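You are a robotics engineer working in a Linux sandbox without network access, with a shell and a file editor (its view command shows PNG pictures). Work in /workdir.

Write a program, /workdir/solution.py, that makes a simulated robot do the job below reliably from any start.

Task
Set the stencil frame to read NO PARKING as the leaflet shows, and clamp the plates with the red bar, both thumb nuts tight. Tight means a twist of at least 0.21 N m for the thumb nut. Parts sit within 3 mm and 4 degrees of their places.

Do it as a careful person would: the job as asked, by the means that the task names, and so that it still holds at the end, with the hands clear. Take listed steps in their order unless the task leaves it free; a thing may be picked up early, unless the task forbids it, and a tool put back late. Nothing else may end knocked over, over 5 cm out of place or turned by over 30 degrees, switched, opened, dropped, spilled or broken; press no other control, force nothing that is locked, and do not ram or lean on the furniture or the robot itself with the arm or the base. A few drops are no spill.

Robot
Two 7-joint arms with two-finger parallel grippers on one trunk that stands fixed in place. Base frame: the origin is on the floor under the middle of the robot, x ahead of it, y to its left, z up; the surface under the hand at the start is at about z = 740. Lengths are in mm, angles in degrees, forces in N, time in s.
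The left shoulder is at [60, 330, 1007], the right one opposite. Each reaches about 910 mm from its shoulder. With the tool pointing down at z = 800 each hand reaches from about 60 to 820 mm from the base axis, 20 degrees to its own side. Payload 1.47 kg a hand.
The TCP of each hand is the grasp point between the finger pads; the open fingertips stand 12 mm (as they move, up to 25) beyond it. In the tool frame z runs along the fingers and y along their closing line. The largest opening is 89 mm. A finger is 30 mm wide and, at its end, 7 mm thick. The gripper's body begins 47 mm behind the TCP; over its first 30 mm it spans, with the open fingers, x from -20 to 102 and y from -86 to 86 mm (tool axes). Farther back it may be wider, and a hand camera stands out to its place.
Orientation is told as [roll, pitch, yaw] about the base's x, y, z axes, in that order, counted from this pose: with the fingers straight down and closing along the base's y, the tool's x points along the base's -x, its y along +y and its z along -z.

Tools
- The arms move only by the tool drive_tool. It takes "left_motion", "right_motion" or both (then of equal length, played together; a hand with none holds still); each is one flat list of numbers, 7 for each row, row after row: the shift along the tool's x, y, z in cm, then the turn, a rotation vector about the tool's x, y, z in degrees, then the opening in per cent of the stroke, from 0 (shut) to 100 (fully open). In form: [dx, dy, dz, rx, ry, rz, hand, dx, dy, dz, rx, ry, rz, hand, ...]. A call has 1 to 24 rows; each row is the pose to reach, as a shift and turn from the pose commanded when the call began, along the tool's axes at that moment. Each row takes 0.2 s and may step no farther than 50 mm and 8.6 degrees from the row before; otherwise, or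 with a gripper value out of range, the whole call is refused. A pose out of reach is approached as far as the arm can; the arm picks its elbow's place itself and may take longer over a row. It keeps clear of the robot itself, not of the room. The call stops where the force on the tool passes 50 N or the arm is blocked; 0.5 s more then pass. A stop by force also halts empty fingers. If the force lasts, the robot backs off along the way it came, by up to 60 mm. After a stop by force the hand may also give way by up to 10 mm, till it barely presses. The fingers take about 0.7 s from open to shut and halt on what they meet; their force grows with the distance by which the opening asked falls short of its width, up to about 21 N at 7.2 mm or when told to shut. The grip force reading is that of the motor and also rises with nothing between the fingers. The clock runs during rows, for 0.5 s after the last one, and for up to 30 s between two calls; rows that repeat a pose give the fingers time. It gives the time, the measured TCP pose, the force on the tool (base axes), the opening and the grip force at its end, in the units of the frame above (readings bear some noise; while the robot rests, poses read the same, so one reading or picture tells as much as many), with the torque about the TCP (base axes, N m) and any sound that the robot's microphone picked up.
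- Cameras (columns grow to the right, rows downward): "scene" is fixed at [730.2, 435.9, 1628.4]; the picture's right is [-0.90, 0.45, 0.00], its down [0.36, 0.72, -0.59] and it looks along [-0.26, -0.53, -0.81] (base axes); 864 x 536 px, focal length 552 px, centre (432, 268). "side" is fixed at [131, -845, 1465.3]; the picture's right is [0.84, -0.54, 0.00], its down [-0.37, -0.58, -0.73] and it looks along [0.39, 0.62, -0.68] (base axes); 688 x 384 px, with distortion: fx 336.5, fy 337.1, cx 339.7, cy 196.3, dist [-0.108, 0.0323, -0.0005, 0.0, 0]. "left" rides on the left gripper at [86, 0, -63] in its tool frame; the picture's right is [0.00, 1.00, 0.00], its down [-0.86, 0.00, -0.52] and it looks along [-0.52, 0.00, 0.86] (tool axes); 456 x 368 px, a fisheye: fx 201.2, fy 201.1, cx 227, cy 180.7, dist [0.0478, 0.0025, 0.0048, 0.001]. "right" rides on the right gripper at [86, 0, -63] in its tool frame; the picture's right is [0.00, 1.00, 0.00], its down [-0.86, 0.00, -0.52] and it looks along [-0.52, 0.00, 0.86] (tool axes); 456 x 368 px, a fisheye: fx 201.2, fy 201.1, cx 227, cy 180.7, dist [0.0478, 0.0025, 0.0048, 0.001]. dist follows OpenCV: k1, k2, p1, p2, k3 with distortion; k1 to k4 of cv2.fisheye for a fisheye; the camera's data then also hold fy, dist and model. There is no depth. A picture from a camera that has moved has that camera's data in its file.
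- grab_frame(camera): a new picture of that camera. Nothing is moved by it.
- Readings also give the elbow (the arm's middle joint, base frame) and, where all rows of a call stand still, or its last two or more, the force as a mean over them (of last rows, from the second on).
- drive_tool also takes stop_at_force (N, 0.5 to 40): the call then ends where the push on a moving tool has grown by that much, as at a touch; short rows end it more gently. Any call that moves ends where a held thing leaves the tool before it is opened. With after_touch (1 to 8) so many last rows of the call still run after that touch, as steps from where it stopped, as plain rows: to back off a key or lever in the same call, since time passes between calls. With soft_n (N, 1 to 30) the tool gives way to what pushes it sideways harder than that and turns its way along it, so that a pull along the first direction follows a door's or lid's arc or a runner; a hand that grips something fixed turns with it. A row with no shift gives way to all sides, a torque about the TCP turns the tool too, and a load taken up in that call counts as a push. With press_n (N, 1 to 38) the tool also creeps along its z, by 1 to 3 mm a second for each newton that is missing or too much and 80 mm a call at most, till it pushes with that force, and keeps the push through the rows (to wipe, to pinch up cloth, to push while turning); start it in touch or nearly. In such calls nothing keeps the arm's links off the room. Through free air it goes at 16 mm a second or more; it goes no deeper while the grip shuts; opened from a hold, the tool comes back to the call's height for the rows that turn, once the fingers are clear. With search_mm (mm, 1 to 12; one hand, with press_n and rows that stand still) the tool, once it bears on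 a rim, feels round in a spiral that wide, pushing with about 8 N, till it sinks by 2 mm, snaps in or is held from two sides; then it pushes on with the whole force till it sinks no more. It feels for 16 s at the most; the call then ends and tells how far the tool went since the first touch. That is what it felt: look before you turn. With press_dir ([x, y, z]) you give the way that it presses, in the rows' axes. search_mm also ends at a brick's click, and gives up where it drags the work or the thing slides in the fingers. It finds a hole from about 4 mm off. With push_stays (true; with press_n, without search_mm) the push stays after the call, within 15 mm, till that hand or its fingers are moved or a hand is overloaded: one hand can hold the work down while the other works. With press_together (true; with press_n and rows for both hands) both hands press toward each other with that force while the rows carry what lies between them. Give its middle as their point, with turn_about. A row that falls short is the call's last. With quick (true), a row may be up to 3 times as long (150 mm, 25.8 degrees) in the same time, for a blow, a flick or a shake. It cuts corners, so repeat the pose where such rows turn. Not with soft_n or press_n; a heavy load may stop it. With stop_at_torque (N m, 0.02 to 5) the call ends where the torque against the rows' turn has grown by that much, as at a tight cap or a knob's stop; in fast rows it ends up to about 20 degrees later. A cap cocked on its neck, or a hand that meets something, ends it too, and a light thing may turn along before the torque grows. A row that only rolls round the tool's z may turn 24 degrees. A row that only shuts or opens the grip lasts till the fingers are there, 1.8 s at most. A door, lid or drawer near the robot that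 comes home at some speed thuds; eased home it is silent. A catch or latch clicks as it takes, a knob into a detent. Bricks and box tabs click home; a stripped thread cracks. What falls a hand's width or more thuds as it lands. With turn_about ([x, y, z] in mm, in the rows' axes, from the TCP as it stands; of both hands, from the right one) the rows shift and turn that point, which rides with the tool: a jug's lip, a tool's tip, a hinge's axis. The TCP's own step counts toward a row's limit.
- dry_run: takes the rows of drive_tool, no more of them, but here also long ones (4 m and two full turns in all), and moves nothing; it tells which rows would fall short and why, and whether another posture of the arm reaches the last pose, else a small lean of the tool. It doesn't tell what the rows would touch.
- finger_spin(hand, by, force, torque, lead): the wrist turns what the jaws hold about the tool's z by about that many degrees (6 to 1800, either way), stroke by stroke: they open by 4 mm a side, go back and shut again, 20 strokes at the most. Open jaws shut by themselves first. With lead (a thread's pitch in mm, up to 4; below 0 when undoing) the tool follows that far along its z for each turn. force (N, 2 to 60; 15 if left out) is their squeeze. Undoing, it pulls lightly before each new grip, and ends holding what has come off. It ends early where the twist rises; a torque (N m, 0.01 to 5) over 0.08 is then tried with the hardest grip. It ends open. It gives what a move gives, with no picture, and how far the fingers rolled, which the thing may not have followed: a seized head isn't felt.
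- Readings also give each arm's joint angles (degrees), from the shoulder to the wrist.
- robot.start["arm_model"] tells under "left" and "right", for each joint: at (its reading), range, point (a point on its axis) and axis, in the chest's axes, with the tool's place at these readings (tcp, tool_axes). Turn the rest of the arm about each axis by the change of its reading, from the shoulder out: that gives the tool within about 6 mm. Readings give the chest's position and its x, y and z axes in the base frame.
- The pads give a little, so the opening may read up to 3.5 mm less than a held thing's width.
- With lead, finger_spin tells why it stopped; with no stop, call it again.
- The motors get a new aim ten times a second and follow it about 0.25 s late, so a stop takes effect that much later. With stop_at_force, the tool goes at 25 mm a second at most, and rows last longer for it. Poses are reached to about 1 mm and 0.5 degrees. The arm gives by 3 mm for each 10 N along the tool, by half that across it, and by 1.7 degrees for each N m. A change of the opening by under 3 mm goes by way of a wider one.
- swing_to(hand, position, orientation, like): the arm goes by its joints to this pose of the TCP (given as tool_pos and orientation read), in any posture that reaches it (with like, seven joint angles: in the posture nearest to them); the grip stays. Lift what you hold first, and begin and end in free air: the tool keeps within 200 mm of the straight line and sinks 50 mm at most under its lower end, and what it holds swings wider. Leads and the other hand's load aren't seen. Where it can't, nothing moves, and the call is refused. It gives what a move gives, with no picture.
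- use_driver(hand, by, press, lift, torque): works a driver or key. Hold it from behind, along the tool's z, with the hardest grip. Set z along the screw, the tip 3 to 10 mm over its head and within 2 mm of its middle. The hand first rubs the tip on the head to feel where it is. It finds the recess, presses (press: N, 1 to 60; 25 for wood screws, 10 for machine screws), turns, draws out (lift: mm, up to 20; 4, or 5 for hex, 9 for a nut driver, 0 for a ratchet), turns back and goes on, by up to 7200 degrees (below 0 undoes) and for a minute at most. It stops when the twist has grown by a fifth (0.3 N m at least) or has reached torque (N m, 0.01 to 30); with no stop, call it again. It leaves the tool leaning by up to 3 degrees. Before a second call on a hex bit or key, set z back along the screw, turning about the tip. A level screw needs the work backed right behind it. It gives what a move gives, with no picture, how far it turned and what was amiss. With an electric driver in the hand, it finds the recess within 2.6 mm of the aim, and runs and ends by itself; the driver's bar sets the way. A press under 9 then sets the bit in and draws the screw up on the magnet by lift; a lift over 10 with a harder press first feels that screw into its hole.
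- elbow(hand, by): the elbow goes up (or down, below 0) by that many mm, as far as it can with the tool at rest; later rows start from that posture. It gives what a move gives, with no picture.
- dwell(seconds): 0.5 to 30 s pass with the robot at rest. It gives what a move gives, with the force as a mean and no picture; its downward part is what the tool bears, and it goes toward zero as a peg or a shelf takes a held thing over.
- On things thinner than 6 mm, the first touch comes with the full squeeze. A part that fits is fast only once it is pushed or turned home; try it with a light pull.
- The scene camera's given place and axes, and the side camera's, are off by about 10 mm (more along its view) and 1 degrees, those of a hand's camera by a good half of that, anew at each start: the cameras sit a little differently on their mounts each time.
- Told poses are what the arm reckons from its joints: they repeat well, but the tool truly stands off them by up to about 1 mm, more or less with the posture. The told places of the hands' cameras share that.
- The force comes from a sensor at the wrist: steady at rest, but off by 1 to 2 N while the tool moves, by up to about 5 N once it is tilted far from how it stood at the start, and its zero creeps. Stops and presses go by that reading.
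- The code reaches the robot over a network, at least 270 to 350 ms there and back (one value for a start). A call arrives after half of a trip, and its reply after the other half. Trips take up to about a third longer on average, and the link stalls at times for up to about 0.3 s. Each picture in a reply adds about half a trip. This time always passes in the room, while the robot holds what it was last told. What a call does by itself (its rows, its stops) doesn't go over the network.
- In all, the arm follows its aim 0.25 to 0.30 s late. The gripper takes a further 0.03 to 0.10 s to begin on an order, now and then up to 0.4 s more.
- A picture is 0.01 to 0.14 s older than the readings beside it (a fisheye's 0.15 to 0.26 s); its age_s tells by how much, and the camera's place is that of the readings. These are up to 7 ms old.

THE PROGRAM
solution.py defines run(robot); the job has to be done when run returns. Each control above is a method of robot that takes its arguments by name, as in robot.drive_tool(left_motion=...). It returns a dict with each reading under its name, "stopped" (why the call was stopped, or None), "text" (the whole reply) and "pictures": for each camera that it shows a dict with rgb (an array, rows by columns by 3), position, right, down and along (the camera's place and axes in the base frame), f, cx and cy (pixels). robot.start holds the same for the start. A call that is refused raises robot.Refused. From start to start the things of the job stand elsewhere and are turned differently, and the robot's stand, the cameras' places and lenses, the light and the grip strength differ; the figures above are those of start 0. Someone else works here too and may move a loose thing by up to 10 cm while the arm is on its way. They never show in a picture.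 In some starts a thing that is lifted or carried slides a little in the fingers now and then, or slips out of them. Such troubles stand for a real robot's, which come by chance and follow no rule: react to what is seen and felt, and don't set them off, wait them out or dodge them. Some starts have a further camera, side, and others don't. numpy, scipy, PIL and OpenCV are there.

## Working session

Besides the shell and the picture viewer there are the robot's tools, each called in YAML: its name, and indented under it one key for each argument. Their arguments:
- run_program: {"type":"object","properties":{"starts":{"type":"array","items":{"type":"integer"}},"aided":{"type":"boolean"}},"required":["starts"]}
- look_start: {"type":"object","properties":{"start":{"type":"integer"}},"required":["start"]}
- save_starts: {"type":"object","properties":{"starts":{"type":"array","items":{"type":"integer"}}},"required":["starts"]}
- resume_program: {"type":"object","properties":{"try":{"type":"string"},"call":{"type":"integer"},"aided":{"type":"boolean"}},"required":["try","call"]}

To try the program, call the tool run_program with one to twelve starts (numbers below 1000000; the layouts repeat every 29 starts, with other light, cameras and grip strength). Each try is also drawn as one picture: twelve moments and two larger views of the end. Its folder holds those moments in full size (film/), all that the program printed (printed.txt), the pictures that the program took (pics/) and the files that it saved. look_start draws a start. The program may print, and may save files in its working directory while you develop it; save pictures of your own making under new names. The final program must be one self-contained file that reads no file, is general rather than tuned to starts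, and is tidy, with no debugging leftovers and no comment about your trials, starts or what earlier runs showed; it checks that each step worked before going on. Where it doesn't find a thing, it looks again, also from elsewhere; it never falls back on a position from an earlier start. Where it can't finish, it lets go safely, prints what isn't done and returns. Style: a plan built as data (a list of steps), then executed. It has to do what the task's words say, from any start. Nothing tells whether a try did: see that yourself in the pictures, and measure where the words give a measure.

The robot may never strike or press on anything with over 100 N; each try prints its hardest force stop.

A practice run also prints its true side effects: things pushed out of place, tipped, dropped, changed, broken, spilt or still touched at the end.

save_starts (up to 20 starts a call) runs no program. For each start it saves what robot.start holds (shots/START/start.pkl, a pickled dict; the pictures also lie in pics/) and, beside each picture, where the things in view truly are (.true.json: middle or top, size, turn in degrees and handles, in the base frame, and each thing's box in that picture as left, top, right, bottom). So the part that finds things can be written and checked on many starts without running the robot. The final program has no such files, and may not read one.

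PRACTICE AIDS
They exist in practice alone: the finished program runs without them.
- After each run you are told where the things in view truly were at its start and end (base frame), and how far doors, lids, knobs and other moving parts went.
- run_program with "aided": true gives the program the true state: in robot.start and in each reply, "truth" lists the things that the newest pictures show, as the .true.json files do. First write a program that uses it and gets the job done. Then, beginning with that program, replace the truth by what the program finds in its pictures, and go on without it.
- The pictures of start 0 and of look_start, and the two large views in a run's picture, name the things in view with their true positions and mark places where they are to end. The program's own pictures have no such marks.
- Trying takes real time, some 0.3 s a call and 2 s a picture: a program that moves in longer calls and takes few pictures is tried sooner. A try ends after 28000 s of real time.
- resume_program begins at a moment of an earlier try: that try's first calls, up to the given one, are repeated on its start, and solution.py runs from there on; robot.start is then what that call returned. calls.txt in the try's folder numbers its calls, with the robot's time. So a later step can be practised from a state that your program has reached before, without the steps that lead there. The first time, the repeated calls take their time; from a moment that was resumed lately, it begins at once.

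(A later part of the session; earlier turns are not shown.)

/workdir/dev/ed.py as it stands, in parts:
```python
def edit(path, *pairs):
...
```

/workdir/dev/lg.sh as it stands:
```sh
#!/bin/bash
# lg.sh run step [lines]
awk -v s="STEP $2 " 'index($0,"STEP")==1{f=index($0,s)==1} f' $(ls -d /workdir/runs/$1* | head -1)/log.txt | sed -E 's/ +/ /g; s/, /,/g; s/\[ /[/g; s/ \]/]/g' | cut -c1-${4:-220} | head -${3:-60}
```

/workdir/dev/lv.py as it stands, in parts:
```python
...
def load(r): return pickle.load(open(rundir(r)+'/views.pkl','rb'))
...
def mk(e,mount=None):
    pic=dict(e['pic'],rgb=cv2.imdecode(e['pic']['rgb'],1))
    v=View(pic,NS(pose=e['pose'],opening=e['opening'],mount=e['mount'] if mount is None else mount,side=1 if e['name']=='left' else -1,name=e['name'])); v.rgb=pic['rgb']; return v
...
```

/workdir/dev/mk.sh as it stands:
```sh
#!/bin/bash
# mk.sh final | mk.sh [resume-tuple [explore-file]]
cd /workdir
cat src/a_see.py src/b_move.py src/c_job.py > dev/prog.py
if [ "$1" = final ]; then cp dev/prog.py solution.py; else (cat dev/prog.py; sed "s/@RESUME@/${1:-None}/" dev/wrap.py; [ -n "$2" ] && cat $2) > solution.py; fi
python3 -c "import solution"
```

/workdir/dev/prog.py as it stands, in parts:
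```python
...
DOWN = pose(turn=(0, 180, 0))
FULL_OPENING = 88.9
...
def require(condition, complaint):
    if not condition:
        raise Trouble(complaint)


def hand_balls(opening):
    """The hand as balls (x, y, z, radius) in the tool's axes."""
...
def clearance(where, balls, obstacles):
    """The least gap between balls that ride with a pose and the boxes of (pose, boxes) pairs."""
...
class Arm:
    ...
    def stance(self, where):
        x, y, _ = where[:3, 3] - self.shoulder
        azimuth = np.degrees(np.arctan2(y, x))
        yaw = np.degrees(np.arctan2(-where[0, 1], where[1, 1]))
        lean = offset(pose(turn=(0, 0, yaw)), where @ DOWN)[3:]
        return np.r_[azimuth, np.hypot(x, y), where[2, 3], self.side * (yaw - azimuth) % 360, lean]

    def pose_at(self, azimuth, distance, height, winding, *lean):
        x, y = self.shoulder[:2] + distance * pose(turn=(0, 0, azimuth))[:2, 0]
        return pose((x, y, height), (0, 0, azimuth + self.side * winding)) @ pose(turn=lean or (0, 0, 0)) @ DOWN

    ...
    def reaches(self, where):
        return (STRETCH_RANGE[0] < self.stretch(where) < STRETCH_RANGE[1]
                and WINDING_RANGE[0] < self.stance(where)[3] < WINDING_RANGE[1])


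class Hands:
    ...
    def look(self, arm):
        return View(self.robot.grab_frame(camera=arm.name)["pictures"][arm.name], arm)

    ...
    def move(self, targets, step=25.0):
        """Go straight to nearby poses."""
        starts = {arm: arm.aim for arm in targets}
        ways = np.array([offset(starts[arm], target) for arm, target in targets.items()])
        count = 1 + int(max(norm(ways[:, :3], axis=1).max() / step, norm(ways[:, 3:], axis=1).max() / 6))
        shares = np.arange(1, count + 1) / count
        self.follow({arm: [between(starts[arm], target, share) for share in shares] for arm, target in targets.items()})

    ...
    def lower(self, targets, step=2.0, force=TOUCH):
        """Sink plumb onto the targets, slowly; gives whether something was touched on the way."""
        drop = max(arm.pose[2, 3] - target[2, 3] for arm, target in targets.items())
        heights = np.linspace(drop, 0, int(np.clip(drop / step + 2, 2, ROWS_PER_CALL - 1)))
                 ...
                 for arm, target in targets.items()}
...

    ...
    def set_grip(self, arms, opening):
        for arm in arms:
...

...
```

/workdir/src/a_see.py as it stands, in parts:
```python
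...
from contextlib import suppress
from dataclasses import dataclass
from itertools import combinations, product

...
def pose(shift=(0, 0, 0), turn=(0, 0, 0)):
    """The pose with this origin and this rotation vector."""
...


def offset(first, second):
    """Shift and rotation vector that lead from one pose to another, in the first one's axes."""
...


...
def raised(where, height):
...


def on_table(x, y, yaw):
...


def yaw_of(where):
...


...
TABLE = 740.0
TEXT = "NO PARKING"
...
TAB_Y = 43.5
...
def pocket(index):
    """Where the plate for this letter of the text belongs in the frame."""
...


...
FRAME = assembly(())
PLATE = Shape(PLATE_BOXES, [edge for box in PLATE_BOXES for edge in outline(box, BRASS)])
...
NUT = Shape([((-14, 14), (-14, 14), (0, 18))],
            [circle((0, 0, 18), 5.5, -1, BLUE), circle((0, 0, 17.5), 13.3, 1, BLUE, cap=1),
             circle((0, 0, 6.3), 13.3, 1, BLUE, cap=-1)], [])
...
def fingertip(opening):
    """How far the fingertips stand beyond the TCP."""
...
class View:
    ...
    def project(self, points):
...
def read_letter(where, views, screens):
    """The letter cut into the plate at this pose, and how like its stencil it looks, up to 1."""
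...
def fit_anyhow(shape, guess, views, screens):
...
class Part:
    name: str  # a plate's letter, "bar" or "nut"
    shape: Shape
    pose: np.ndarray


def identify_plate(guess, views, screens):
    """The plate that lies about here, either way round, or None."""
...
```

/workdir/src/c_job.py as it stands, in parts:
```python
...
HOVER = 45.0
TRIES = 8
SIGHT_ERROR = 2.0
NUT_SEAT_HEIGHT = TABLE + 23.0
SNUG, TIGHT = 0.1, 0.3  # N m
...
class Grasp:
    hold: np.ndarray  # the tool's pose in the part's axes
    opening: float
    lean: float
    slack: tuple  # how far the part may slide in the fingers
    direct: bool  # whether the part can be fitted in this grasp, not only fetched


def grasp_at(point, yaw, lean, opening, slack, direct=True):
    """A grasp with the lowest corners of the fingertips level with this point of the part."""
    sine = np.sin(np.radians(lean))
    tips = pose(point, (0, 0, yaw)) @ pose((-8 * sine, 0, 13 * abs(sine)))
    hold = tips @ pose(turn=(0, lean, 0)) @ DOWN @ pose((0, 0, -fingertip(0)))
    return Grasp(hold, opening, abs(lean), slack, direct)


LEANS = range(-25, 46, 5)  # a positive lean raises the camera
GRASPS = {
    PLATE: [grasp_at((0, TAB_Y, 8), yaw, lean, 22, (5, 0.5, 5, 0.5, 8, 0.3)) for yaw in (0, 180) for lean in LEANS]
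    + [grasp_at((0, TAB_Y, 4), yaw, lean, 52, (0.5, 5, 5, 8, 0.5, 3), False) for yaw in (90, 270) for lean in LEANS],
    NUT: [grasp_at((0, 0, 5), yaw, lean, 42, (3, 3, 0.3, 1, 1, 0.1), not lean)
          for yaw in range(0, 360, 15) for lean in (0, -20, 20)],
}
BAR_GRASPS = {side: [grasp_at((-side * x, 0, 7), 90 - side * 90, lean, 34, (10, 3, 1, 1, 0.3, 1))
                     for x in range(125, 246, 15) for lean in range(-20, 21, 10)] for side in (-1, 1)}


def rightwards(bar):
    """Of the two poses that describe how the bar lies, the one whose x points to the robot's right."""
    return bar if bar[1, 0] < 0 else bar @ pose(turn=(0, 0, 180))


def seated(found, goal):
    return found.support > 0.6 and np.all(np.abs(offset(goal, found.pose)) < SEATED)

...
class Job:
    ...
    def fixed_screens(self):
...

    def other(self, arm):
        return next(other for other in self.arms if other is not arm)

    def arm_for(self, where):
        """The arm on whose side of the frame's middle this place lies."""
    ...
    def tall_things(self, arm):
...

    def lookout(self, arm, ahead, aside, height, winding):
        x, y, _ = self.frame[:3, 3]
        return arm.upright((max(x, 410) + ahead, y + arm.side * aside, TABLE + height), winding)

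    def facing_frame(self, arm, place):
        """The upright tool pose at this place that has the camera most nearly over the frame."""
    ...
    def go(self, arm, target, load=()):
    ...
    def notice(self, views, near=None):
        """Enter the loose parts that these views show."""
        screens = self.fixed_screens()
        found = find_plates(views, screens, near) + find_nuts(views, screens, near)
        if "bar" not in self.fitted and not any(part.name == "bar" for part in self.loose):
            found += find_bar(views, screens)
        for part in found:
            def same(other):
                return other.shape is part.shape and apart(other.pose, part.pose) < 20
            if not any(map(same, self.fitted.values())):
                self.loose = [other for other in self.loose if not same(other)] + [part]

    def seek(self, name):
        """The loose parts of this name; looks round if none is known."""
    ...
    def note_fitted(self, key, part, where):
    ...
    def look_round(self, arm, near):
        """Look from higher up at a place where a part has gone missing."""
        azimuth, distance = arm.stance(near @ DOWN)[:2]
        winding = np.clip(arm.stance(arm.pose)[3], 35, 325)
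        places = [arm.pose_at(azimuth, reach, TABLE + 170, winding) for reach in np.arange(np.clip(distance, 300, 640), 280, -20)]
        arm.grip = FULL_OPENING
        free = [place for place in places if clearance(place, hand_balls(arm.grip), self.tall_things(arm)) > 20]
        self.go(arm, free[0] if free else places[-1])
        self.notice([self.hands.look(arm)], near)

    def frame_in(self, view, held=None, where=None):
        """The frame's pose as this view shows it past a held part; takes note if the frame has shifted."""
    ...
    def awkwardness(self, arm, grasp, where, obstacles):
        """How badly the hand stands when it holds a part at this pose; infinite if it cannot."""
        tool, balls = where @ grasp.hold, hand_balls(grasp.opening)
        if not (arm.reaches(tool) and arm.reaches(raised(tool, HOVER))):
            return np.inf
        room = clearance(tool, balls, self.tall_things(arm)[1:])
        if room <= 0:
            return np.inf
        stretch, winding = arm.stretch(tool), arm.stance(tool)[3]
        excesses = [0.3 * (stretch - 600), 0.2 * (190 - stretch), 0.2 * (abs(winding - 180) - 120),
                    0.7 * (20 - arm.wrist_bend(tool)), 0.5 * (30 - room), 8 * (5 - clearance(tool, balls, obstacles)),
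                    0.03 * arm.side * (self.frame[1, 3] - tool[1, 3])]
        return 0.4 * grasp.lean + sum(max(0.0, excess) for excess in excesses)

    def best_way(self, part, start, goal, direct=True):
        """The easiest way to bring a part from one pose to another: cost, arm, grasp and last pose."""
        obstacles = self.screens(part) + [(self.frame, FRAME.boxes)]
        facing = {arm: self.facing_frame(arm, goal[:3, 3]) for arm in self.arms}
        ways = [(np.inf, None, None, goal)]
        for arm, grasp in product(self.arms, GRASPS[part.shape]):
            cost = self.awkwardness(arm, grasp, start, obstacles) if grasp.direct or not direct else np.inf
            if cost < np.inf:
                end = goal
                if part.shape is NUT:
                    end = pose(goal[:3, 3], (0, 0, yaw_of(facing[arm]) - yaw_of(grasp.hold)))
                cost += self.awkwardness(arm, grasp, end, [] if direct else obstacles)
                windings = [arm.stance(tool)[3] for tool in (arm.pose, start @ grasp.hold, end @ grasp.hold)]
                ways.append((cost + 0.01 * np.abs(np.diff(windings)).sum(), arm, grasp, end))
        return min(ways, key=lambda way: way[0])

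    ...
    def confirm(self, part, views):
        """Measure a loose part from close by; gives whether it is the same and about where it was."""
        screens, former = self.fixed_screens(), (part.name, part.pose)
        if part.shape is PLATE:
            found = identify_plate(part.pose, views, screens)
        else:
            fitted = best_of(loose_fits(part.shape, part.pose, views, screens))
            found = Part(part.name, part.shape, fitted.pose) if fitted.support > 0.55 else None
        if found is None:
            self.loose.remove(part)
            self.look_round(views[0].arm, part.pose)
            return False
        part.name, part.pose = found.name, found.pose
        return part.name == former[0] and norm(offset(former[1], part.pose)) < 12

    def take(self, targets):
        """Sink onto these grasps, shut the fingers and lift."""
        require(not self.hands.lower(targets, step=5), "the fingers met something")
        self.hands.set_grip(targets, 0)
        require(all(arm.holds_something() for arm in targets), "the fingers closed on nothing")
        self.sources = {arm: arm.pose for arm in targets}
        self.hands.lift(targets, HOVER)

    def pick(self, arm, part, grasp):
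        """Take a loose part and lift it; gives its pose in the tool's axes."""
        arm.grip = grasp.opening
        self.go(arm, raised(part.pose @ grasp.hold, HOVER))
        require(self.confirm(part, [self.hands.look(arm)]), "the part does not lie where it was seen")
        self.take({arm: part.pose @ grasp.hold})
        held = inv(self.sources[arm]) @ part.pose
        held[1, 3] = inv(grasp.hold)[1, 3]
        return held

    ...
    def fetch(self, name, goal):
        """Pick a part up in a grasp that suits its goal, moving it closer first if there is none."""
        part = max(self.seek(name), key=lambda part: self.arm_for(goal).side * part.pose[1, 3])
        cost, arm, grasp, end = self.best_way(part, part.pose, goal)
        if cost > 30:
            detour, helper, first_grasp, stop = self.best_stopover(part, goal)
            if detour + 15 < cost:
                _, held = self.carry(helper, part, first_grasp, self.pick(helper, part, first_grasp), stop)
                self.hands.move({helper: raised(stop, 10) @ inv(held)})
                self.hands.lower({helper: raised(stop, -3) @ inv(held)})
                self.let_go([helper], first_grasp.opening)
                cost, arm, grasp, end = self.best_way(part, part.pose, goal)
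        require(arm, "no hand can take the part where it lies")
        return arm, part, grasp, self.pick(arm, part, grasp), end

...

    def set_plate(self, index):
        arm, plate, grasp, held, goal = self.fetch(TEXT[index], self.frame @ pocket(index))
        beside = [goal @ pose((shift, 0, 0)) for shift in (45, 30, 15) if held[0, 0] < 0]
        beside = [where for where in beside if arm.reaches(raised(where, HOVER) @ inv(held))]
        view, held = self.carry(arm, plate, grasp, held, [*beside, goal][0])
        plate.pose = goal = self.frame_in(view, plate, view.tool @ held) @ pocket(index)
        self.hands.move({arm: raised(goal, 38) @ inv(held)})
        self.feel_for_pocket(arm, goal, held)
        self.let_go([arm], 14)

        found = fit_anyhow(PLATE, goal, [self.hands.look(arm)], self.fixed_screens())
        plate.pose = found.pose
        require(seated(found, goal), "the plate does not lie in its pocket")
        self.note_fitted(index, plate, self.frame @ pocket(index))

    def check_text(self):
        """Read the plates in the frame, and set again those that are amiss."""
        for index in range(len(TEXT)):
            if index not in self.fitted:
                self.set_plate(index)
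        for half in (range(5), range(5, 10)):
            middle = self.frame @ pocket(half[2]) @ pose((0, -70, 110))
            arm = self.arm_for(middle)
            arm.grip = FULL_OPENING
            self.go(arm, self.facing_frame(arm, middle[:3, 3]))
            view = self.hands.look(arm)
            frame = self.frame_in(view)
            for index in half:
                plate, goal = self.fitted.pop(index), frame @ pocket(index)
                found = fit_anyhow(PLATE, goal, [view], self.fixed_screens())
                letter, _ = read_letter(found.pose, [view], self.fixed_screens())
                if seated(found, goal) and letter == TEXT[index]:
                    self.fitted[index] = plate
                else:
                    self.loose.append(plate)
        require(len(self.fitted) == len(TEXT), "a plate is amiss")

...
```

View /workdir/v/a.png

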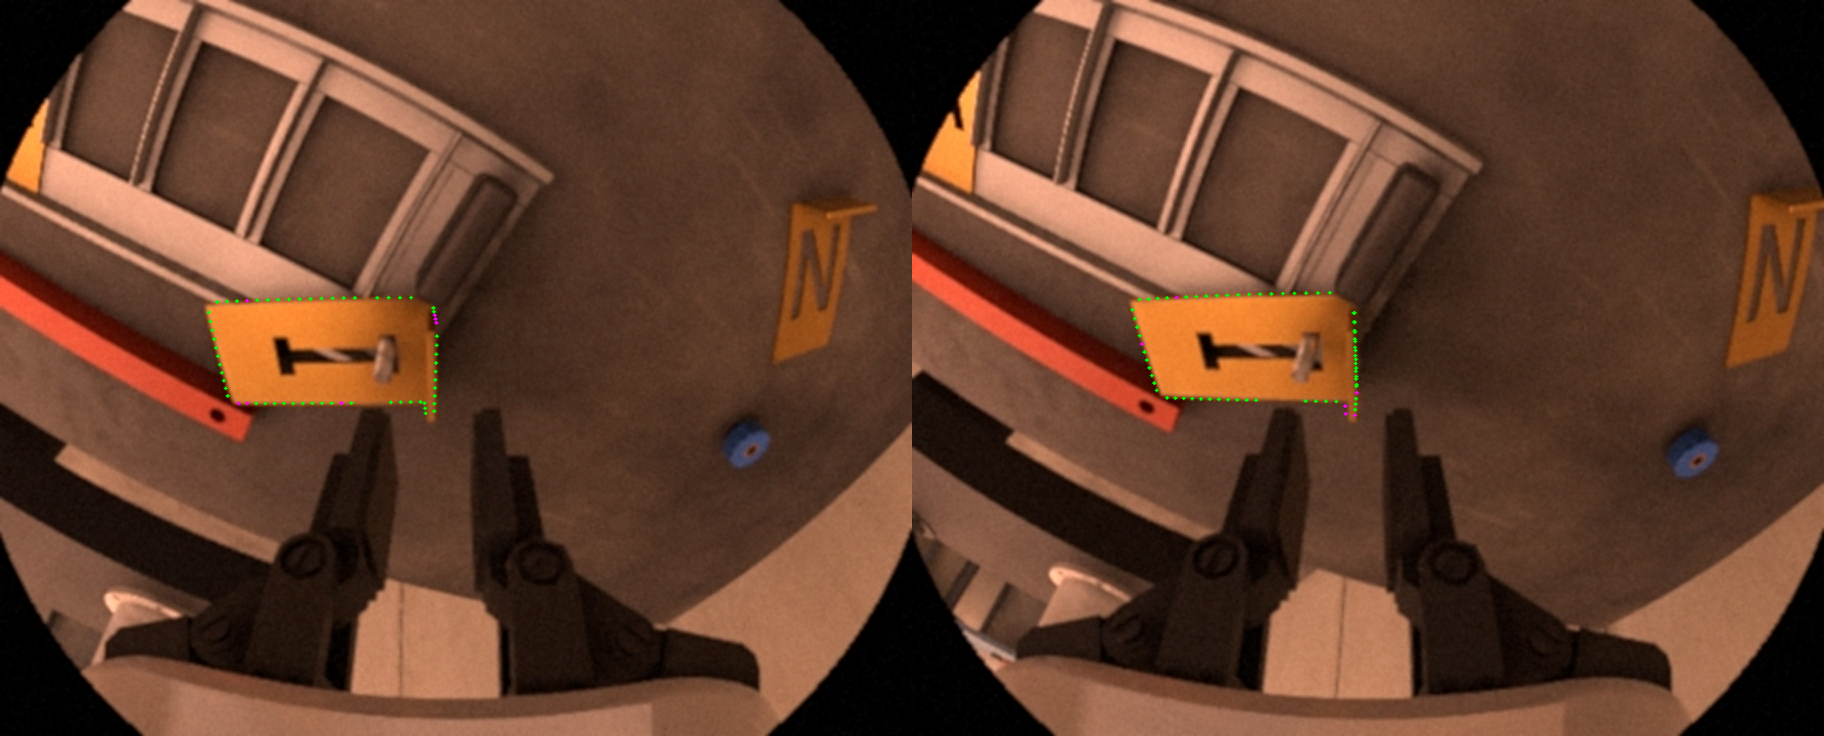

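```bash
cd /workdir; cp -r src bak/src_027; cd dev; cat ed.py; cat > e1.py <<'E'
from ed import edit
edit('src/a_see.py',
'from dataclasses import dataclass\n','from dataclasses import dataclass, field\n',
'''    shape: Shape
    pose: np.ndarray

''','''    shape: Shape
    pose: np.ndarray
    failed: list = field(default_factory=list)  # the kinds of grasp that did not get it from where it lies

''')
edit('src/c_job.py',
'TRIES = 8','TRIES = 12',
'''NUT_SEAT_HEIGHT =''','''HALVES = (range(5), range(5, 10))
NUT_SEAT_HEIGHT =''',
('''    opening: float
    lean: float''','''BAR_GRASPS = '''),
'''    opening: float
    slack: tuple  # how far the part may slide in the fingers
    direct: bool  # whether the part can be fitted in this grasp, not only fetched
    cost: float
    kind: tuple  # the same for all grasps that put the fingertips in the same places


def grasp_at(point, yaw, lean, opening, slack, direct=True, cost=0):
    """A grasp with the lowest corners of the fingertips level with this point of the part."""
    sine = np.sin(np.radians(lean))
    tips = pose(point, (0, 0, yaw)) @ pose((-8 * sine, 0, 13 * abs(sine)))
    hold = tips @ pose(turn=(0, lean, 0)) @ DOWN @ pose((0, 0, -fingertip(0)))
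    return Grasp(hold, opening, slack, direct, cost + 0.4 * abs(lean), (point, yaw % 180))


def plate_grasps():
    """A plate is taken by its tab: on its faces, on its ends or, where room is short, by a corner or the top."""
    on_faces, on_ends = (5, 0.5, 5, 0.5, 8, 0.3), (0.5, 5, 5, 8, 0.5, 3)
    for yaw, lean in product((0, 180), range(-25, 46, 5)):  # a positive lean raises the camera
        yield grasp_at((0, TAB_Y, 8), yaw, lean, 22, on_faces)
        yield grasp_at((0, TAB_Y, 4), yaw + 90, lean, 52, on_ends, direct=False)
        if lean % 20 == 0:
            yield grasp_at((0, TAB_Y, 11), yaw, lean, 10, on_faces, cost=35)
            yield from (grasp_at((x, TAB_Y, 8), yaw, lean, 16, on_faces, direct=False, cost=35) for x in (-19, 19))


GRASPS = {
    PLATE: list(plate_grasps()),
    NUT: [grasp_at((0, 0, 5), yaw, lean, 42, (3, 3, 0.3, 1, 1, 0.1), direct=not lean)
          for yaw in range(0, 360, 15) for lean in (0, -20, 20)],
}
''',
'''    def other(self, arm):''','''    def lies_free(self, part):
        """Whether the part lies flat on the table, clear of the frame."""
        rim = np.c_[part.shape.edges[:, :3], np.zeros(len(part.shape.edges))]
        flat = on_table(*part.pose[:2, 3], yaw_of(part.pose))
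        return norm(offset(flat, part.pose)) < 2 and clearance(flat, rim, [(self.frame, FRAME.boxes)]) > 0

    def other(self, arm):''',
'''    def lookout(self, arm, ahead''','''    def roomy(self, arm, places):
        """Those of these tool poses that the arm reaches with room to spare."""
        balls, things = hand_balls(arm.grip), self.tall_things(arm)[1:]
        return [place for place in places if arm.reaches(place) and clearance(place, balls, things) > 20]

    def lookout(self, arm, ahead''',
('''        places = [arm.pose_at(azimuth, reach, TABLE + 170''','''        self.notice([self.hands.look(arm)], near)'''),
'''        distances = np.arange(np.clip(distance, 300, 640), 280, -20)
        places = [arm.pose_at(azimuth, shorter, TABLE + 170, winding) for shorter in distances]
        arm.grip = FULL_OPENING
        self.go(arm, [*self.roomy(arm, places), places[-1]][0])
''',
'return 0.4 * grasp.lean + sum','return grasp.cost + sum',
'''                cost += self.awkwardness(arm, grasp, end, [] if direct else obstacles)
''','''                cost += self.awkwardness(arm, grasp, end, [] if direct else obstacles)
                cost += 80 * part.failed.count(grasp.kind)
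''',
'''        require(not self.hands.lower(targets, step=5), "the fingers met something")
        self.hands.set_grip(targets, 0)''','''        if self.hands.lower(targets, step=5):
            require(all(arm.pose[2, 3] < targets[arm][2, 3] + 3 for arm in targets), "the fingers met something")
            self.hands.move({arm: raised(arm.pose, 1) for arm in targets})
        self.hands.set_grip(targets, 0)''',
('''        self.go(arm, raised(part.pose @ grasp.hold, HOVER))
        require(self.confirm''','''        held = inv(self.sources[arm])'''),
'''        hover, views = raised(part.pose @ grasp.hold, HOVER), []
        turns = [] if self.lies_free(part) else [70, -70, 40, -40]
        turned = [arm.pose_at(*arm.stance(hover) + (0, 0, 10, turn, 0, 0, 0)) for turn in turns]
        for place in [*self.roomy(arm, turned)[:1], hover]:
            self.go(arm, place)
            views.append(self.hands.look(arm))
        require(self.confirm(part, views), "the part does not lie where it was seen")
        part.failed.append(grasp.kind)
        self.take({arm: part.pose @ grasp.hold})
        part.failed.clear()
''',
'''        part = max(self.seek(name), key=lambda part: self.arm_for(goal).side * part.pose[1, 3])
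''','''        side = self.arm_for(goal).side
        part = min(self.seek(name), key=lambda part: (self.lies_free(part), -side * part.pose[1, 3]))
''',
('''    def set_plate(self, index):''','''        arm, plate, grasp, held, goal = '''),
'''    def inspect(self, half):
        """Read the plates in one half of the frame; those that are amiss count as loose again."""
        middle = self.frame @ pocket(half[2]) @ pose((0, -70, 110))
        arm = self.arm_for(middle)
        arm.grip = FULL_OPENING
        self.go(arm, self.facing_frame(arm, middle[:3, 3]))
        view = self.hands.look(arm)
        frame = self.frame_in(view)
        for index in sorted(self.fitted.keys() & half):
            plate, goal = self.fitted.pop(index), frame @ pocket(index)
            found = fit_anyhow(PLATE, goal, [view], self.fixed_screens())
            letter, _ = read_letter(found.pose, [view], self.fixed_screens())
            if seated(found, goal) and letter == TEXT[index]:
                self.fitted[index] = plate
            else:
                self.loose.append(plate)

    def set_plate(self, index):
''',
('''        plate.pose = found.pose
        require(seated(found, goal), "the plate does''','''        require(len(self.fitted) == len(TEXT)'''),
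'''        self.note_fitted(index, plate, self.frame @ pocket(index))
        if not seated(found, goal):
            self.inspect(next(half for half in HALVES if index in half))
        require(index in self.fitted, "the plate does not lie in its pocket")

    def check_text(self):
        """Read the plates in the frame, and set again those that are amiss."""
        for index in range(len(TEXT)):
            if index not in self.fitted:
                self.set_plate(index)
        for half in HALVES:
            self.inspect(half)
''')
E
python3 e1.py && cd .. && dev/mk.sh && git diff --no-index --stat bak/src_027 src | tail -3; sed -n 20,62p src/c_job.py
```

```text
def edit(path, *pairs):
    path='/workdir/'+path; s=open(path).read()
    for a,b in zip(pairs[::2],pairs[1::2]):
        if isinstance(a,tuple):
            i=s.index(a[0]); j=s.index(a[1],i+1) if a[1] else len(s); s=s[:i]+b+s[j:]
        else:
            assert s.count(a)==1,(s.count(a),a); s=s.replace(a,b)
    open(path,'w').write(s)
class Grasp:
    hold: np.ndarray  # the tool's pose in the part's axes
    opening: float
    slack: tuple  # how far the part may slide in the fingers
    direct: bool  # whether the part can be fitted in this grasp, not only fetched
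    cost: float
    kind: tuple  # the same for all grasps that put the fingertips in the same places


def grasp_at(point, yaw, lean, opening, slack, direct=True, cost=0):
    """A grasp with the lowest corners of the fingertips level with this point of the part."""
    sine = np.sin(np.radians(lean))
    tips = pose(point, (0, 0, yaw)) @ pose((-8 * sine, 0, 13 * abs(sine)))
    hold = tips @ pose(turn=(0, lean, 0)) @ DOWN @ pose((0, 0, -fingertip(0)))
    return Grasp(hold, opening, slack, direct, cost + 0.4 * abs(lean), (point, yaw % 180))


def plate_grasps():
    """A plate is taken by its tab: on its faces, on its ends or, where room is short, by a corner or the top."""
    on_faces, on_ends = (5, 0.5, 5, 0.5, 8, 0.3), (0.5, 5, 5, 8, 0.5, 3)
    for yaw, lean in product((0, 180), range(-25, 46, 5)):  # a positive lean raises the camera
        yield grasp_at((0, TAB_Y, 8), yaw, lean, 22, on_faces)
        yield grasp_at((0, TAB_Y, 4), yaw + 90, lean, 52, on_ends, direct=False)
        if lean % 20 == 0:
            yield grasp_at((0, TAB_Y, 11), yaw, lean, 10, on_faces, cost=35)
            yield from (grasp_at((x, TAB_Y, 8), yaw, lean, 16, on_faces, direct=False, cost=35) for x in (-19, 19))


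GRASPS = {
    PLATE: list(plate_grasps()),
    NUT: [grasp_at((0, 0, 5), yaw, lean, 42, (3, 3, 0.3, 1, 1, 0.1), direct=not lean)
          for yaw in range(0, 360, 15) for lean in (0, -20, 20)],
}
BAR_GRASPS = {side: [grasp_at((-side * x, 0, 7), 90 - side * 90, lean, 34, (10, 3, 1, 1, 0.3, 1))
                     for x in range(125, 246, 15) for lean in range(-20, 21, 10)] for side in (-1, 1)}


def rightwards(bar):
    """Of the two poses that describe how the bar lies, the one whose x points to the robot's right."""
    return bar if bar[1, 0] < 0 else bar @ pose(turn=(0, 0, 180))


def seated(found, goal):bash: git: command not found
```

```bash
cd /workdir/dev; cat > e2.py <<'E'
from ed import edit
edit('src/c_job.py',
'cost += 80 * part.failed.count(grasp.kind)','cost += 40 * part.failed.count(grasp.kind) if start is part.pose else 0',
'''        part.name, part.pose = found.name, found.pose
        return part.name == former[0] and norm(offset(former[1], part.pose)) < 12
''','''        if found.name != part.name or norm(offset(part.pose, found.pose)) > 12:
            self.loose[self.loose.index(part)] = found
            return False
        part.pose = found.pose
        return True
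''',
'screens, former = self.fixed_screens(), (part.name, part.pose)','screens = self.fixed_screens()',
'''    def set_plate(self, index):
''','''    def set_plate(self, index):
        """Lay the right plate into this pocket unless it has one."""
        if index in self.fitted:
            return
''',
'''            if index not in self.fitted:
                self.set_plate(index)
''','''            self.set_plate(index)
''')
E
python3 e2.py; cd ..; sed -n 140,150p runs/027_start584/calls.txt | cut -c1-120; dev/mk.sh "('027_start584',9)"; cat dev/x2.py | head -20
```

```text
140 292.8 s drive_tool
141 294.5 s drive_tool
142 296.1 s drive_tool
143 300.7 s drive_tool
144 301.8 s drive_tool
145 309.7 s drive_tool
146 310.0 s grab_frame
147 312.2 s drive_tool
148 312.6 s grab_frame
149 325.2 s drive_tool
150 325.5 s grab_frame
def explore(job):
    H=job.hands; R=H.robot
    arm,nut,tool=job.set_nut(1)
    def ang(show=False):
        t=R.grab_frame(camera=arm.name)['truth']
        t=t if isinstance(t,list) else sum([v if isinstance(v,list) else [v] for v in t.values()],[])
        n=[x for x in t if 'nut' in str(x)[:60]]
        if show: builtins.print(n)
        return n
    ang(True)
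    H.lower({arm:tool},step=5)
    out=[]
    def step(d):
        r=H.call('drive_tool',**{arm.name+'_motion':[0,0,0,0,0,d/2,0,0,0,0,0,0,d,0]})
        T=[r[arm.name+'_torque'][2]]+[H.call('dwell',seconds=0.5)[arm.name+'_torque'][2] for _ in range(2)]
        out.append((d,r[arm.name+'_orientation'][2],T,r[arm.name+'_opening'],ang())); arm.aim=arm.pose
    for d,n in ((-4,10),(-6,10),(4,10),(3,10),(3,10),(3,10),(3,10)):
        H.set_grip([arm],0)
        for k in range(n): step(d)
        H.set_grip([arm],40); r=H.call('dwell',seconds=0.5); out.append((0,r[arm.name+'_orientation'][2],[r[arm.name+'_torque'][2]],40,ang()))
```

resume_program:
  try: "027_start584"
  call: 144

```text
start 584: the program ran to its end; ended at 1128 s after 251 calls; force stops 0; side effects: none; picture: runs/028_start584/film.png
truly, at the start (base frame, mm): stencil frame middle [516.0, -124.0, 758.0], turned -88.0 degrees; letter n plate middle [520.0, 331.0, 750.0], turned -108.0 degrees; letter o plate middle [661.0, -313.0, 750.0], turned -93.0 degrees; blank plate middle [654.0, -28.0, 750.0], turned -59.0 degrees; letter p plate middle [663.0, 228.0, 750.0], turned -114.0 degrees; letter a plate middle [686.0, -439.0, 750.0], turned -92.0 degrees; letter r plate middle [692.0, 85.0, 750.0], turned -54.0 degrees; letter k plate middle [655.0, -123.0, 750.0], turned -81.0 degrees; letter i plate middle [385.0, -485.0, 750.0], turned 119.0 degrees; letter n plate middle [631.0, -562.0, 750.0], turned -42.0 degrees; letter g plate middle [643.0, -202.0, 750.0], turned -89.0 degrees; clamp bar middle [421.0, -73.0, 748.0], turned -90.0 degrees; thumb nut middle [350.0, 3.0, 749.0], turned -17.0 degrees; thumb nut middle [539.0, -605.0, 749.0], turned 150.0 degrees
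truly, at the end (base frame, mm): stencil frame middle [514.0, -124.0, 758.0], turned -88.0 degrees; letter n plate middle [507.0, 105.0, 755.0], turned -88.0 degrees; letter o plate middle [509.0, 54.0, 755.0], turned -88.0 degrees; blank plate middle [510.0, 4.0, 755.0], turned -88.0 degrees; letter p plate middle [512.0, -48.0, 755.0], turned -88.0 degrees; letter a plate middle [513.0, -99.0, 755.0], turned -88.0 degrees; letter r plate middle [515.0, -149.0, 755.0], turned -88.0 degrees; letter k plate middle [516.0, -200.0, 755.0], turned -88.0 degrees; letter i plate middle [518.0, -252.0, 755.0], turned -88.0 degrees; letter n plate middle [520.0, -302.0, 755.0], turned -88.0 degrees; letter g plate middle [521.0, -353.0, 755.0], turned -88.0 degrees; clamp bar middle [480.0, -125.0, 755.0], turned -88.0 degrees; thumb nut middle [472.0, 146.0, 772.0], turned 89.0 degrees; thumb nut middle [488.0, -396.0, 772.0], turned 98.0 degrees
set plate 8, 'I': the part does not lie where it was seen
set plate 8, 'I': the part does not lie where it was seen
set plate 8, 'I': the part does not lie where it was seen
set plate 8, 'I': the fingers met something
set plate 8, 'I': the fingers met something
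set plate 8, 'I': the plate does not lie in its pocket
lay the bar over the studs: the move was stopped: stopped in row 1 (left hand): the held thing left the tool; the commanded pose is now the measured o
set the first nut on its stud: the part does not lie where it was seen
ALL DONE calls 388 t=1127.7 real=2354
```

```bash
cd /workdir/dev; grep STEP ../runs/028*/log.txt; ./lg.sh 028 9 900 175 | grep -v "miss \|TEXT" | grep -v "follow\|move>" | grep -v "fit PLATE 0.[0-7]" | awk '/fit PLATE/{if(n++>1)next} !/fit PLATE/{n=0} 1' | head -90
```

```text
STEP 9 set plate 8, 'I' after call 137 t=0.0 real=0
STEP 10 set plate 9, 'N' after call 212 t=481.4 real=437
STEP 11 set plate 10, 'G' after call 227 t=510.2 real=502
STEP 12 check the text after call 242 t=537.4 real=567
STEP 13 lay the bar over the studs after call 263 t=577.8 real=664
STEP 14 set the first nut on its stud after call 290 t=623.3 real=784
STEP 15 run the first nut down after call 313 t=706.9 real=993
STEP 16 set the second nut on its stud after call 326 t=832.8 real=1407
STEP 17 run the second nut down after call 342 t=893.6 real=1615
STEP 18 tighten the first nut after call 355 t=1027.1 real=2090
STEP 19 tighten the second nut after call 363 t=1057.9 real=2183
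STEP 20 check that the first nut is still tight after call 370 t=1078.1 real=2235
STEP 21 check that the second nut is still tight after call 377 t=1099.1 real=2289
STEP 22 take the hands away after call 384 t=1119.2 real=2343
STEP 9 set plate 8,'I' after call 137 t=0.0 real=0
 c139 view 0 right pick
 c141 view 1 right look_round
set plate 8,'I': the part does not lie where it was seen
 c143 view 2 right pick
 c145 view 3 right pick
set plate 8,'I': the part does not lie where it was seen
 c147 view 4 right pick
 c149 view 5 right pick
 fit PLATE 0.85 d[6.34 -5.53 -9.48 -1.48 -1.23 0.45] at[471.93 -374.1 751.64 -1.52 -1.24 -148.11]
 fit PLATE 0.84 d[6.37 -5.68 -9.64 -1.24 -1.29 0.16] at[471.82 -373.98 751.48 -1.28 -1.3 -148.4]
set plate 8,'I': the part does not lie where it was seen
 c151 view 6 right pick
 c153 view 7 right pick
 fit PLATE 0.80 d[0.08 -0.44 -0.88 -0.38 1.75 -0.36] at[471.6 -373.76 750.77 -1.9 0.5 -148.52]
 fit PLATE 0.80 d[0.08 -0.46 -0.88 -0.34 1.71 -0.35] at[471.59 -373.75 750.77 -1.86 0.46 -148.51]
 c154 t356.9 drive pick>take>lower r [494.9,-410.7,801.5] [-0.2,-0.1,-148.2] F[-0.7,0.3,1.6] T[-0.05,-0.03,0.01] o21.6/0.4 q[-14 11 4 134 -1 35 -42] STOP stopped in row 10 (ri
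set plate 8,'I': the fingers met something
 c157 view 8 right pick
 c159 view 9 right pick
 c160 t378.2 drive pick>take>lower r [494.9,-412.7,789.8] [-0.1,-4.9,122.2] F[-0.4,0.5,1.0] T[-0.07,-0.07,0.0] o51.5/0.0 q[-9 14 -3 131 7 38 40] STOP stopped in row 11 (right 
set plate 8,'I': the fingers met something
 c164 view 10 right pick
 c167 view 11 right pick
 fit PLATE 0.92 d[-0.85 0.25 -0.15 0.01 0.01 -0.57] at[472.71 -374.09 751.35 0.01 0.01 -148.19]
 fit PLATE 0.91 d[-0.91 0.36 -0.31 -0.35 0.88 -0.05] at[472.82 -374.15 751.19 -0.41 0.91 -147.68]
 c168 t408.0 drive pick>take>lower r [479.9,-420.9,784.4] [0.1,-0.2,31.8] F[-0.1,0.4,0.7] T[-0.06,-0.02,-0.01] o15.7/0.0 q[-5 12 -7 137 3 31 134] 
 c169 t409.7 drive pick>take>set_grip r [479.8,-420.9,784.5] [0.1,-0.2,31.8] F[-0.1,0.2,0.6] T[-0.04,-0.03,-0.01] o2.8/24.6 q[-5 12 -7 137 3 31 134] 
 c172 view 12 right carry
 fit PLATE 0.95 d[0.27 -0.01 -0.03 0.34 0.08 0.13] at[395.67 -484.09 784.98 0.51 -0.01 -134.89]
 fit PLATE 0.95 d[0.28 -0.01 -0.05 0.33 -0. 0.13] at[395.66 -484.11 784.96 0.5 -0.1 -134.89]
 c174 t418.6 drive set_plate>fetch>lower r [413.8,-528.1,773.3] [0.5,0.0,44.9] F[0.3,0.1,0.6] T[-0.02,0.0,0.0] o2.8/25.4 q[-14 10 -14 142 6 29 102] STOP stopped in row 10 (rig
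 c175 t420.2 drive fetch>let_go>set_grip r [413.5,-527.2,773.3] [0.5,0.0,44.9] F[-0.3,0.4,0.5] T[-0.05,-0.05,0.0] o16.0/0.1 q[-14 10 -14 142 6 29 102] 
 c178 view 13 right pick
 fit PLATE 0.89 d[-0. -0.51 0.09 -0.01 0.03 0.53] at[395.47 -483.67 740.09 -0.01 0.03 -134.46]
 fit PLATE 0.94 d[1.54 -0.36 3.28 1.82 -1.43 -0.24] at[394.49 -484.87 743.28 1.82 -1.43 -135.25]
 c179 t427.8 drive pick>take>lower r [426.0,-514.8,772.9] [-0.1,-0.1,45.4] F[-0.3,0.3,0.8] T[-0.05,-0.05,0.0] o22.1/0.0 q[-13 11 -13 142 5 28 104] 
 c180 t429.5 drive pick>take>set_grip r [426.1,-514.8,773.2] [-0.2,-0.1,45.4] F[-0.7,0.2,1.0] T[-0.04,-0.11,0.0] o2.8/25.8 q[-13 11 -14 142 5 28 104] 
 c183 view 14 right carry
 fit PLATE 0.91 d[0.76 -0.89 0.45 0.53 -0.87 0.32] at[517.81 -251.51 790.54 0.44 -0.92 -87.88]
 fit PLATE 0.89 d[0.76 -0.89 0.45 0.53 -0.85 0.32] at[517.8 -251.5 790.54 0.44 -0.89 -87.88]
 fit FRAME 0.95 d[-1.89 0.18 0.02 -0.03 -0.01 0.05] at[515.1 -121.93 740.02 -0.03 -0.01 -88.]
 fit FRAME 0.95 d[-1.89 0.18 0.01 -0.03 -0.02 0.05] at[515.1 -121.93 740.01 -0.03 -0.02 -88.]
 c186 t439.3 drive feel_for_pocket>touch_down>lower r [564.2,-249.1,781.8] [0.5,-0.9,91.6] F[0.0,0.1,0.3] T[-0.03,-0.02,0.0] o2.8/25.0 q[6 24 3 119 0 38 97] STOP stopped in ro
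 c188 t443.2 drive feel_for_pocket>touch_down>lower r [564.0,-249.6,778.9] [0.5,-0.9,91.7] F[-1.1,0.1,0.8] T[-0.03,-0.11,0.02] o2.8/25.1 q[6 24 3 119 0 37 97] STOP stopped in 
 c190 t446.4 drive feel_for_pocket>touch_down>lower r [564.6,-247.2,784.1] [0.4,-1.0,91.6] F[-0.3,0.3,1.2] T[-0.02,-0.11,-0.01] o2.8/25.0 q[6 24 3 119 0 38 97] STOP stopped in
 c192 t450.0 drive feel_for_pocket>touch_down>lower r [563.9,-249.5,778.9] [0.5,-0.9,91.7] F[-0.7,0.5,0.9] T[-0.08,-0.04,0.02] o2.8/25.1 q[6 24 2 119 0 37 97] STOP stopped in 
 c193 t451.6 drive set_plate>let_go>set_grip r [563.9,-249.5,779.0] [0.4,-0.9,91.7] F[-0.3,0.4,1.0] T[-0.06,-0.05,0.0] o14.0/0.0 q[6 24 2 119 0 37 97] 
 c195 view 15 right set_plate
 fit PLATE 0.91 d[1.83 1.38 3.8 1.09 -5.67 -0.32] at[520.99 -251.13 748.35 1.08 -5.69 -88.37]
 fit PLATE 0.96 d[3.29 2. 7.39 3.77 -3.74 -0.31] at[521.66 -252.57 751.95 3.75 -3.74 -88.44]
 c197 view 16 right inspect
 fit FRAME 0.93 d[-1.06 -0.18 -0.15 -0.02 0.07 0.16] at[514.77 -122.77 739.85 -0.02 0.07 -87.9]
 fit FRAME 0.93 d[-1.07 -0.18 -0.16 -0.02 0.07 0.16] at[514.77 -122.76 739.84 -0.02 0.07 -87.9]
 fit PLATE 0.96 d[0.53 0.32 0.68 1.07 -0.3 -0.8] at[516.04 -148.78 744.99 1.05 -0.22 -88.7]
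 fit PLATE 0.92 d[0.53 0.32 0.66 1.04 -0.32 -0.8] at[516.04 -148.77 744.97 1.02 -0.24 -88.7]
set plate 8,'I': the plate does not lie in its pocket
 c199 view 17 right pick
 c201 view 18 right pick
 fit PLATE 0.81 d[0.12 0.35 1.01 1.95 -1.64 0.52] at[519.99 -250.99 745.78 1.95 -1.64 -86.88]
 c202 t467.4 drive pick>take>lower r [562.2,-247.8,779.7] [1.9,-1.6,-86.8] F[-0.9,0.9,0.8] T[-0.14,-0.14,0.01] o22.4/0.0 q[-7 24 17 121 -15 35 -72] 
 c203 t469.1 drive pick>take>set_grip r [562.3,-247.3,780.2] [1.8,-1.6,-87.0] F[-0.7,0.8,1.4] T[-0.07,-0.04,-0.1] o3.1/24.5 q[-7 24 17 121 -15 35 -72] 
 c206 view 19 right carry
 fit PLATE 0.98 d[-0.31 0.36 -0.83 -0.16 2.22 -0.] at[521.01 -295.76 788.11 0.1 2.45 -87.8]
 fit PLATE 0.98 d[-0.32 0.35 -0.83 -0.15 2.24 -0.01] at[521. -295.75 788.11 0.1 2.48 -87.8]
 fit FRAME 0.89 d[0.09 0.07 0.33 -0.03 -0.01 0.28] at[515.06 -123.91 740.33 -0.03 -0.01 -87.78]
 fit FRAME 0.89 d[0.09 0.07 0.33 -0.03 -0.01 0.28] at[515.06 -123.91 740.33 -0.03 -0.01 -87.78]
 c209 t478.4 drive feel_for_pocket>touch_down>lower r [563.1,-248.0,780.2] [0.2,-2.2,-87.9] F[-0.8,1.0,1.0] T[-0.11,-0.13,0.0] o2.8/25.2 q[-6 25 17 119 -15 38 -71] STOP stoppe
 c210 t479.9 drive set_plate>let_go>set_grip r [563.1,-248.0,780.2] [0.2,-2.2,-87.9] F[-0.8,0.8,0.6] T[-0.12,-0.12,0.01] o14.0/0.2 q[-6 25 17 119 -15 38 -71] 
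 c212 view 20 right set_plate
 fit PLATE 0.97 d[1.4 -0.17 -0.48 -0.23 -0.35 -1.01] at[519.89 -252.72 744.37 -0.26 -0.37 -88.78]
 fit PLATE 0.97 d[1.43 -0.19 -0.51 -0.27 -0.36 -1.04] at[519.88 -252.76 744.34 -0.3 -0.37 -88.82]
```

```bash
cd /workdir/dev; ./lg.sh 028 9 900 175 | awk '/view 15 /{f=1} /c202/{f=0} f' | grep -v "miss \|TEXT\|follow" | head -40; python3 - <<'E'
from lv import *
L=load('028')
ims=[]
for i in (15,16,17,18):
    v=mk(L[i]); c=v.project(np.array([519.5,-250.5,748.])).astype(int)
    im=cv2.copyMakeBorder(v.rgb[...,::-1],100,100,100,100,0)[c[1]+100-75:c[1]+100+75,c[0]+100-100:c[0]+100+100]
    ims.append(cv2.resize(im,None,fx=4,fy=4,interpolation=cv2.INTER_CUBIC))
cv2.imwrite('/workdir/v/a.png',np.vstack([np.hstack(ims[:2]),np.hstack(ims[2:])]))
E
```

```text
 c195 view 15 right set_plate
 fit PLATE 0.91 d[1.83 1.38 3.8 1.09 -5.67 -0.32] at[520.99 -251.13 748.35 1.08 -5.69 -88.37]
 fit PLATE 0.96 d[3.29 2. 7.39 3.77 -3.74 -0.31] at[521.66 -252.57 751.95 3.75 -3.74 -88.44]
 fit PLATE 0.98 d[4.82 1.38 12.61 3.07 -0.49 0.03] at[521.09 -254.12 757.16 3.04 -0.51 -87.99]
 c197 view 16 right inspect
 fit FRAME 0.93 d[-1.06 -0.18 -0.15 -0.02 0.07 0.16] at[514.77 -122.77 739.85 -0.02 0.07 -87.9]
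 fit FRAME 0.93 d[-1.07 -0.18 -0.16 -0.02 0.07 0.16] at[514.77 -122.76 739.84 -0.02 0.07 -87.9]
 fit PLATE 0.96 d[0.53 0.32 0.68 1.07 -0.3 -0.8] at[516.04 -148.78 744.99 1.05 -0.22 -88.7]
 fit PLATE 0.92 d[0.53 0.32 0.66 1.04 -0.32 -0.8] at[516.04 -148.77 744.97 1.02 -0.24 -88.7]
 fit PLATE 0.91 d[3.48 -1.64 7.53 0.01 -5.21 1.57] at[514.19 -151.8 751.84 -0.08 -5.14 -86.32]
 fit PLATE 0.88 d[-0.34 -0.45 -1.13 -1.66 -0.84 0.49] at[517.11 -198.9 743.12 -1.68 -0.77 -87.39]
 fit PLATE 0.96 d[1.08 -1.97 4.07 -3.27 -4.56 0.81] at[515.65 -200.38 748.32 -3.32 -4.46 -86.96]
 fit PLATE 0.96 d[1.09 -1.97 4.06 -3.24 -4.55 0.8] at[515.64 -200.39 748.31 -3.3 -4.45 -86.96]
 fit PLATE 0.86 d[0.21 0.32 -0.02 0.78 -0.48 -0.71] at[519.77 -250.39 744.18 0.77 -0.4 -88.61]
 fit PLATE 0.90 d[0.4 0.28 4.37 6.09 -0.3 -0.46] at[519.74 -250.59 748.56 6.07 -0.2 -88.38]
 fit PLATE 0.92 d[0.4 0.28 4.64 6.3 -0.03 -0.39] at[519.73 -250.58 748.83 6.28 0.06 -88.29]
set plate 8,'I': the plate does not lie in its pocket
 c199 view 17 right pick
 c201 view 18 right pick
 fit PLATE 0.68 d[-0.35 0.34 0.27 0. 0. 0.68] at[519.63 -250.89 744.77 0. 0. -87.38]
 fit PLATE 0.78 d[-0.5 0.58 1.81 1.09 -1.4 0.78] at[519.87 -250.73 746.31 1.08 -1.41 -87.29]
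 fit PLATE 0.79 d[-0.41 0.59 1.64 1.24 -1.56 0.84] at[519.88 -250.82 746.14 1.23 -1.57 -87.23]
 fit PLATE 0.79 d[-0.35 0.72 1.4 2. -1.32 1.23] at[520.01 -250.88 745.9 1.99 -1.35 -86.85]
 fit PLATE 0.76 d[-0.1 0.23 1.46 1.08 -1.49 0.11] at[519.86 -250.77 746.23 1.08 -1.49 -87.29]
 fit PLATE 0.81 d[0.12 0.35 1.01 1.95 -1.64 0.52] at[519.99 -250.99 745.78 1.95 -1.64 -86.88]
 fit PLATE 0.79 d[0.1 0.36 1.05 1.93 -1.72 0.52] at[519.99 -250.98 745.83 1.93 -1.73 -86.89]
 fit PLATE 0.46 d[-0.1 -0.28 0.06 -0.02 -0.01 -0.03] at[519.59 -251.34 744.56 -0.02 -0.01 91.91]
 fit PLATE 0.64 d[1.29 -0.63 3.36 0.11 -1.71 -0.45] at[519.89 -249.94 747.86 0.11 -1.71 91.49]
 fit PLATE 0.63 d[1.16 -0.59 3.24 0.19 -2.09 -0.71] at[519.85 -250.07 747.74 0.2 -2.09 91.23]
 fit PLATE 0.70 d[-1.7 -1.75 -4.04 -9.8 6.55 5.] at[521.11 -252.89 740.46 -9.55 6.94 96.38]
 fit PLATE 0.63 d[1.25 -0.31 3.14 0.17 -2.21 -0.71] at[519.85 -250.09 747.7 0.17 -2.21 91.2]
 fit PLATE 0.64 d[1.29 -0.31 3.24 0.25 -1.95 -0.64] at[519.85 -250.04 747.8 0.25 -1.95 91.27]
 fit PLATE 0.71 d[-1.67 -1.42 -4.18 -9.76 6.49 4.96] at[521.07 -252.96 740.38 -9.53 6.87 96.32]
```

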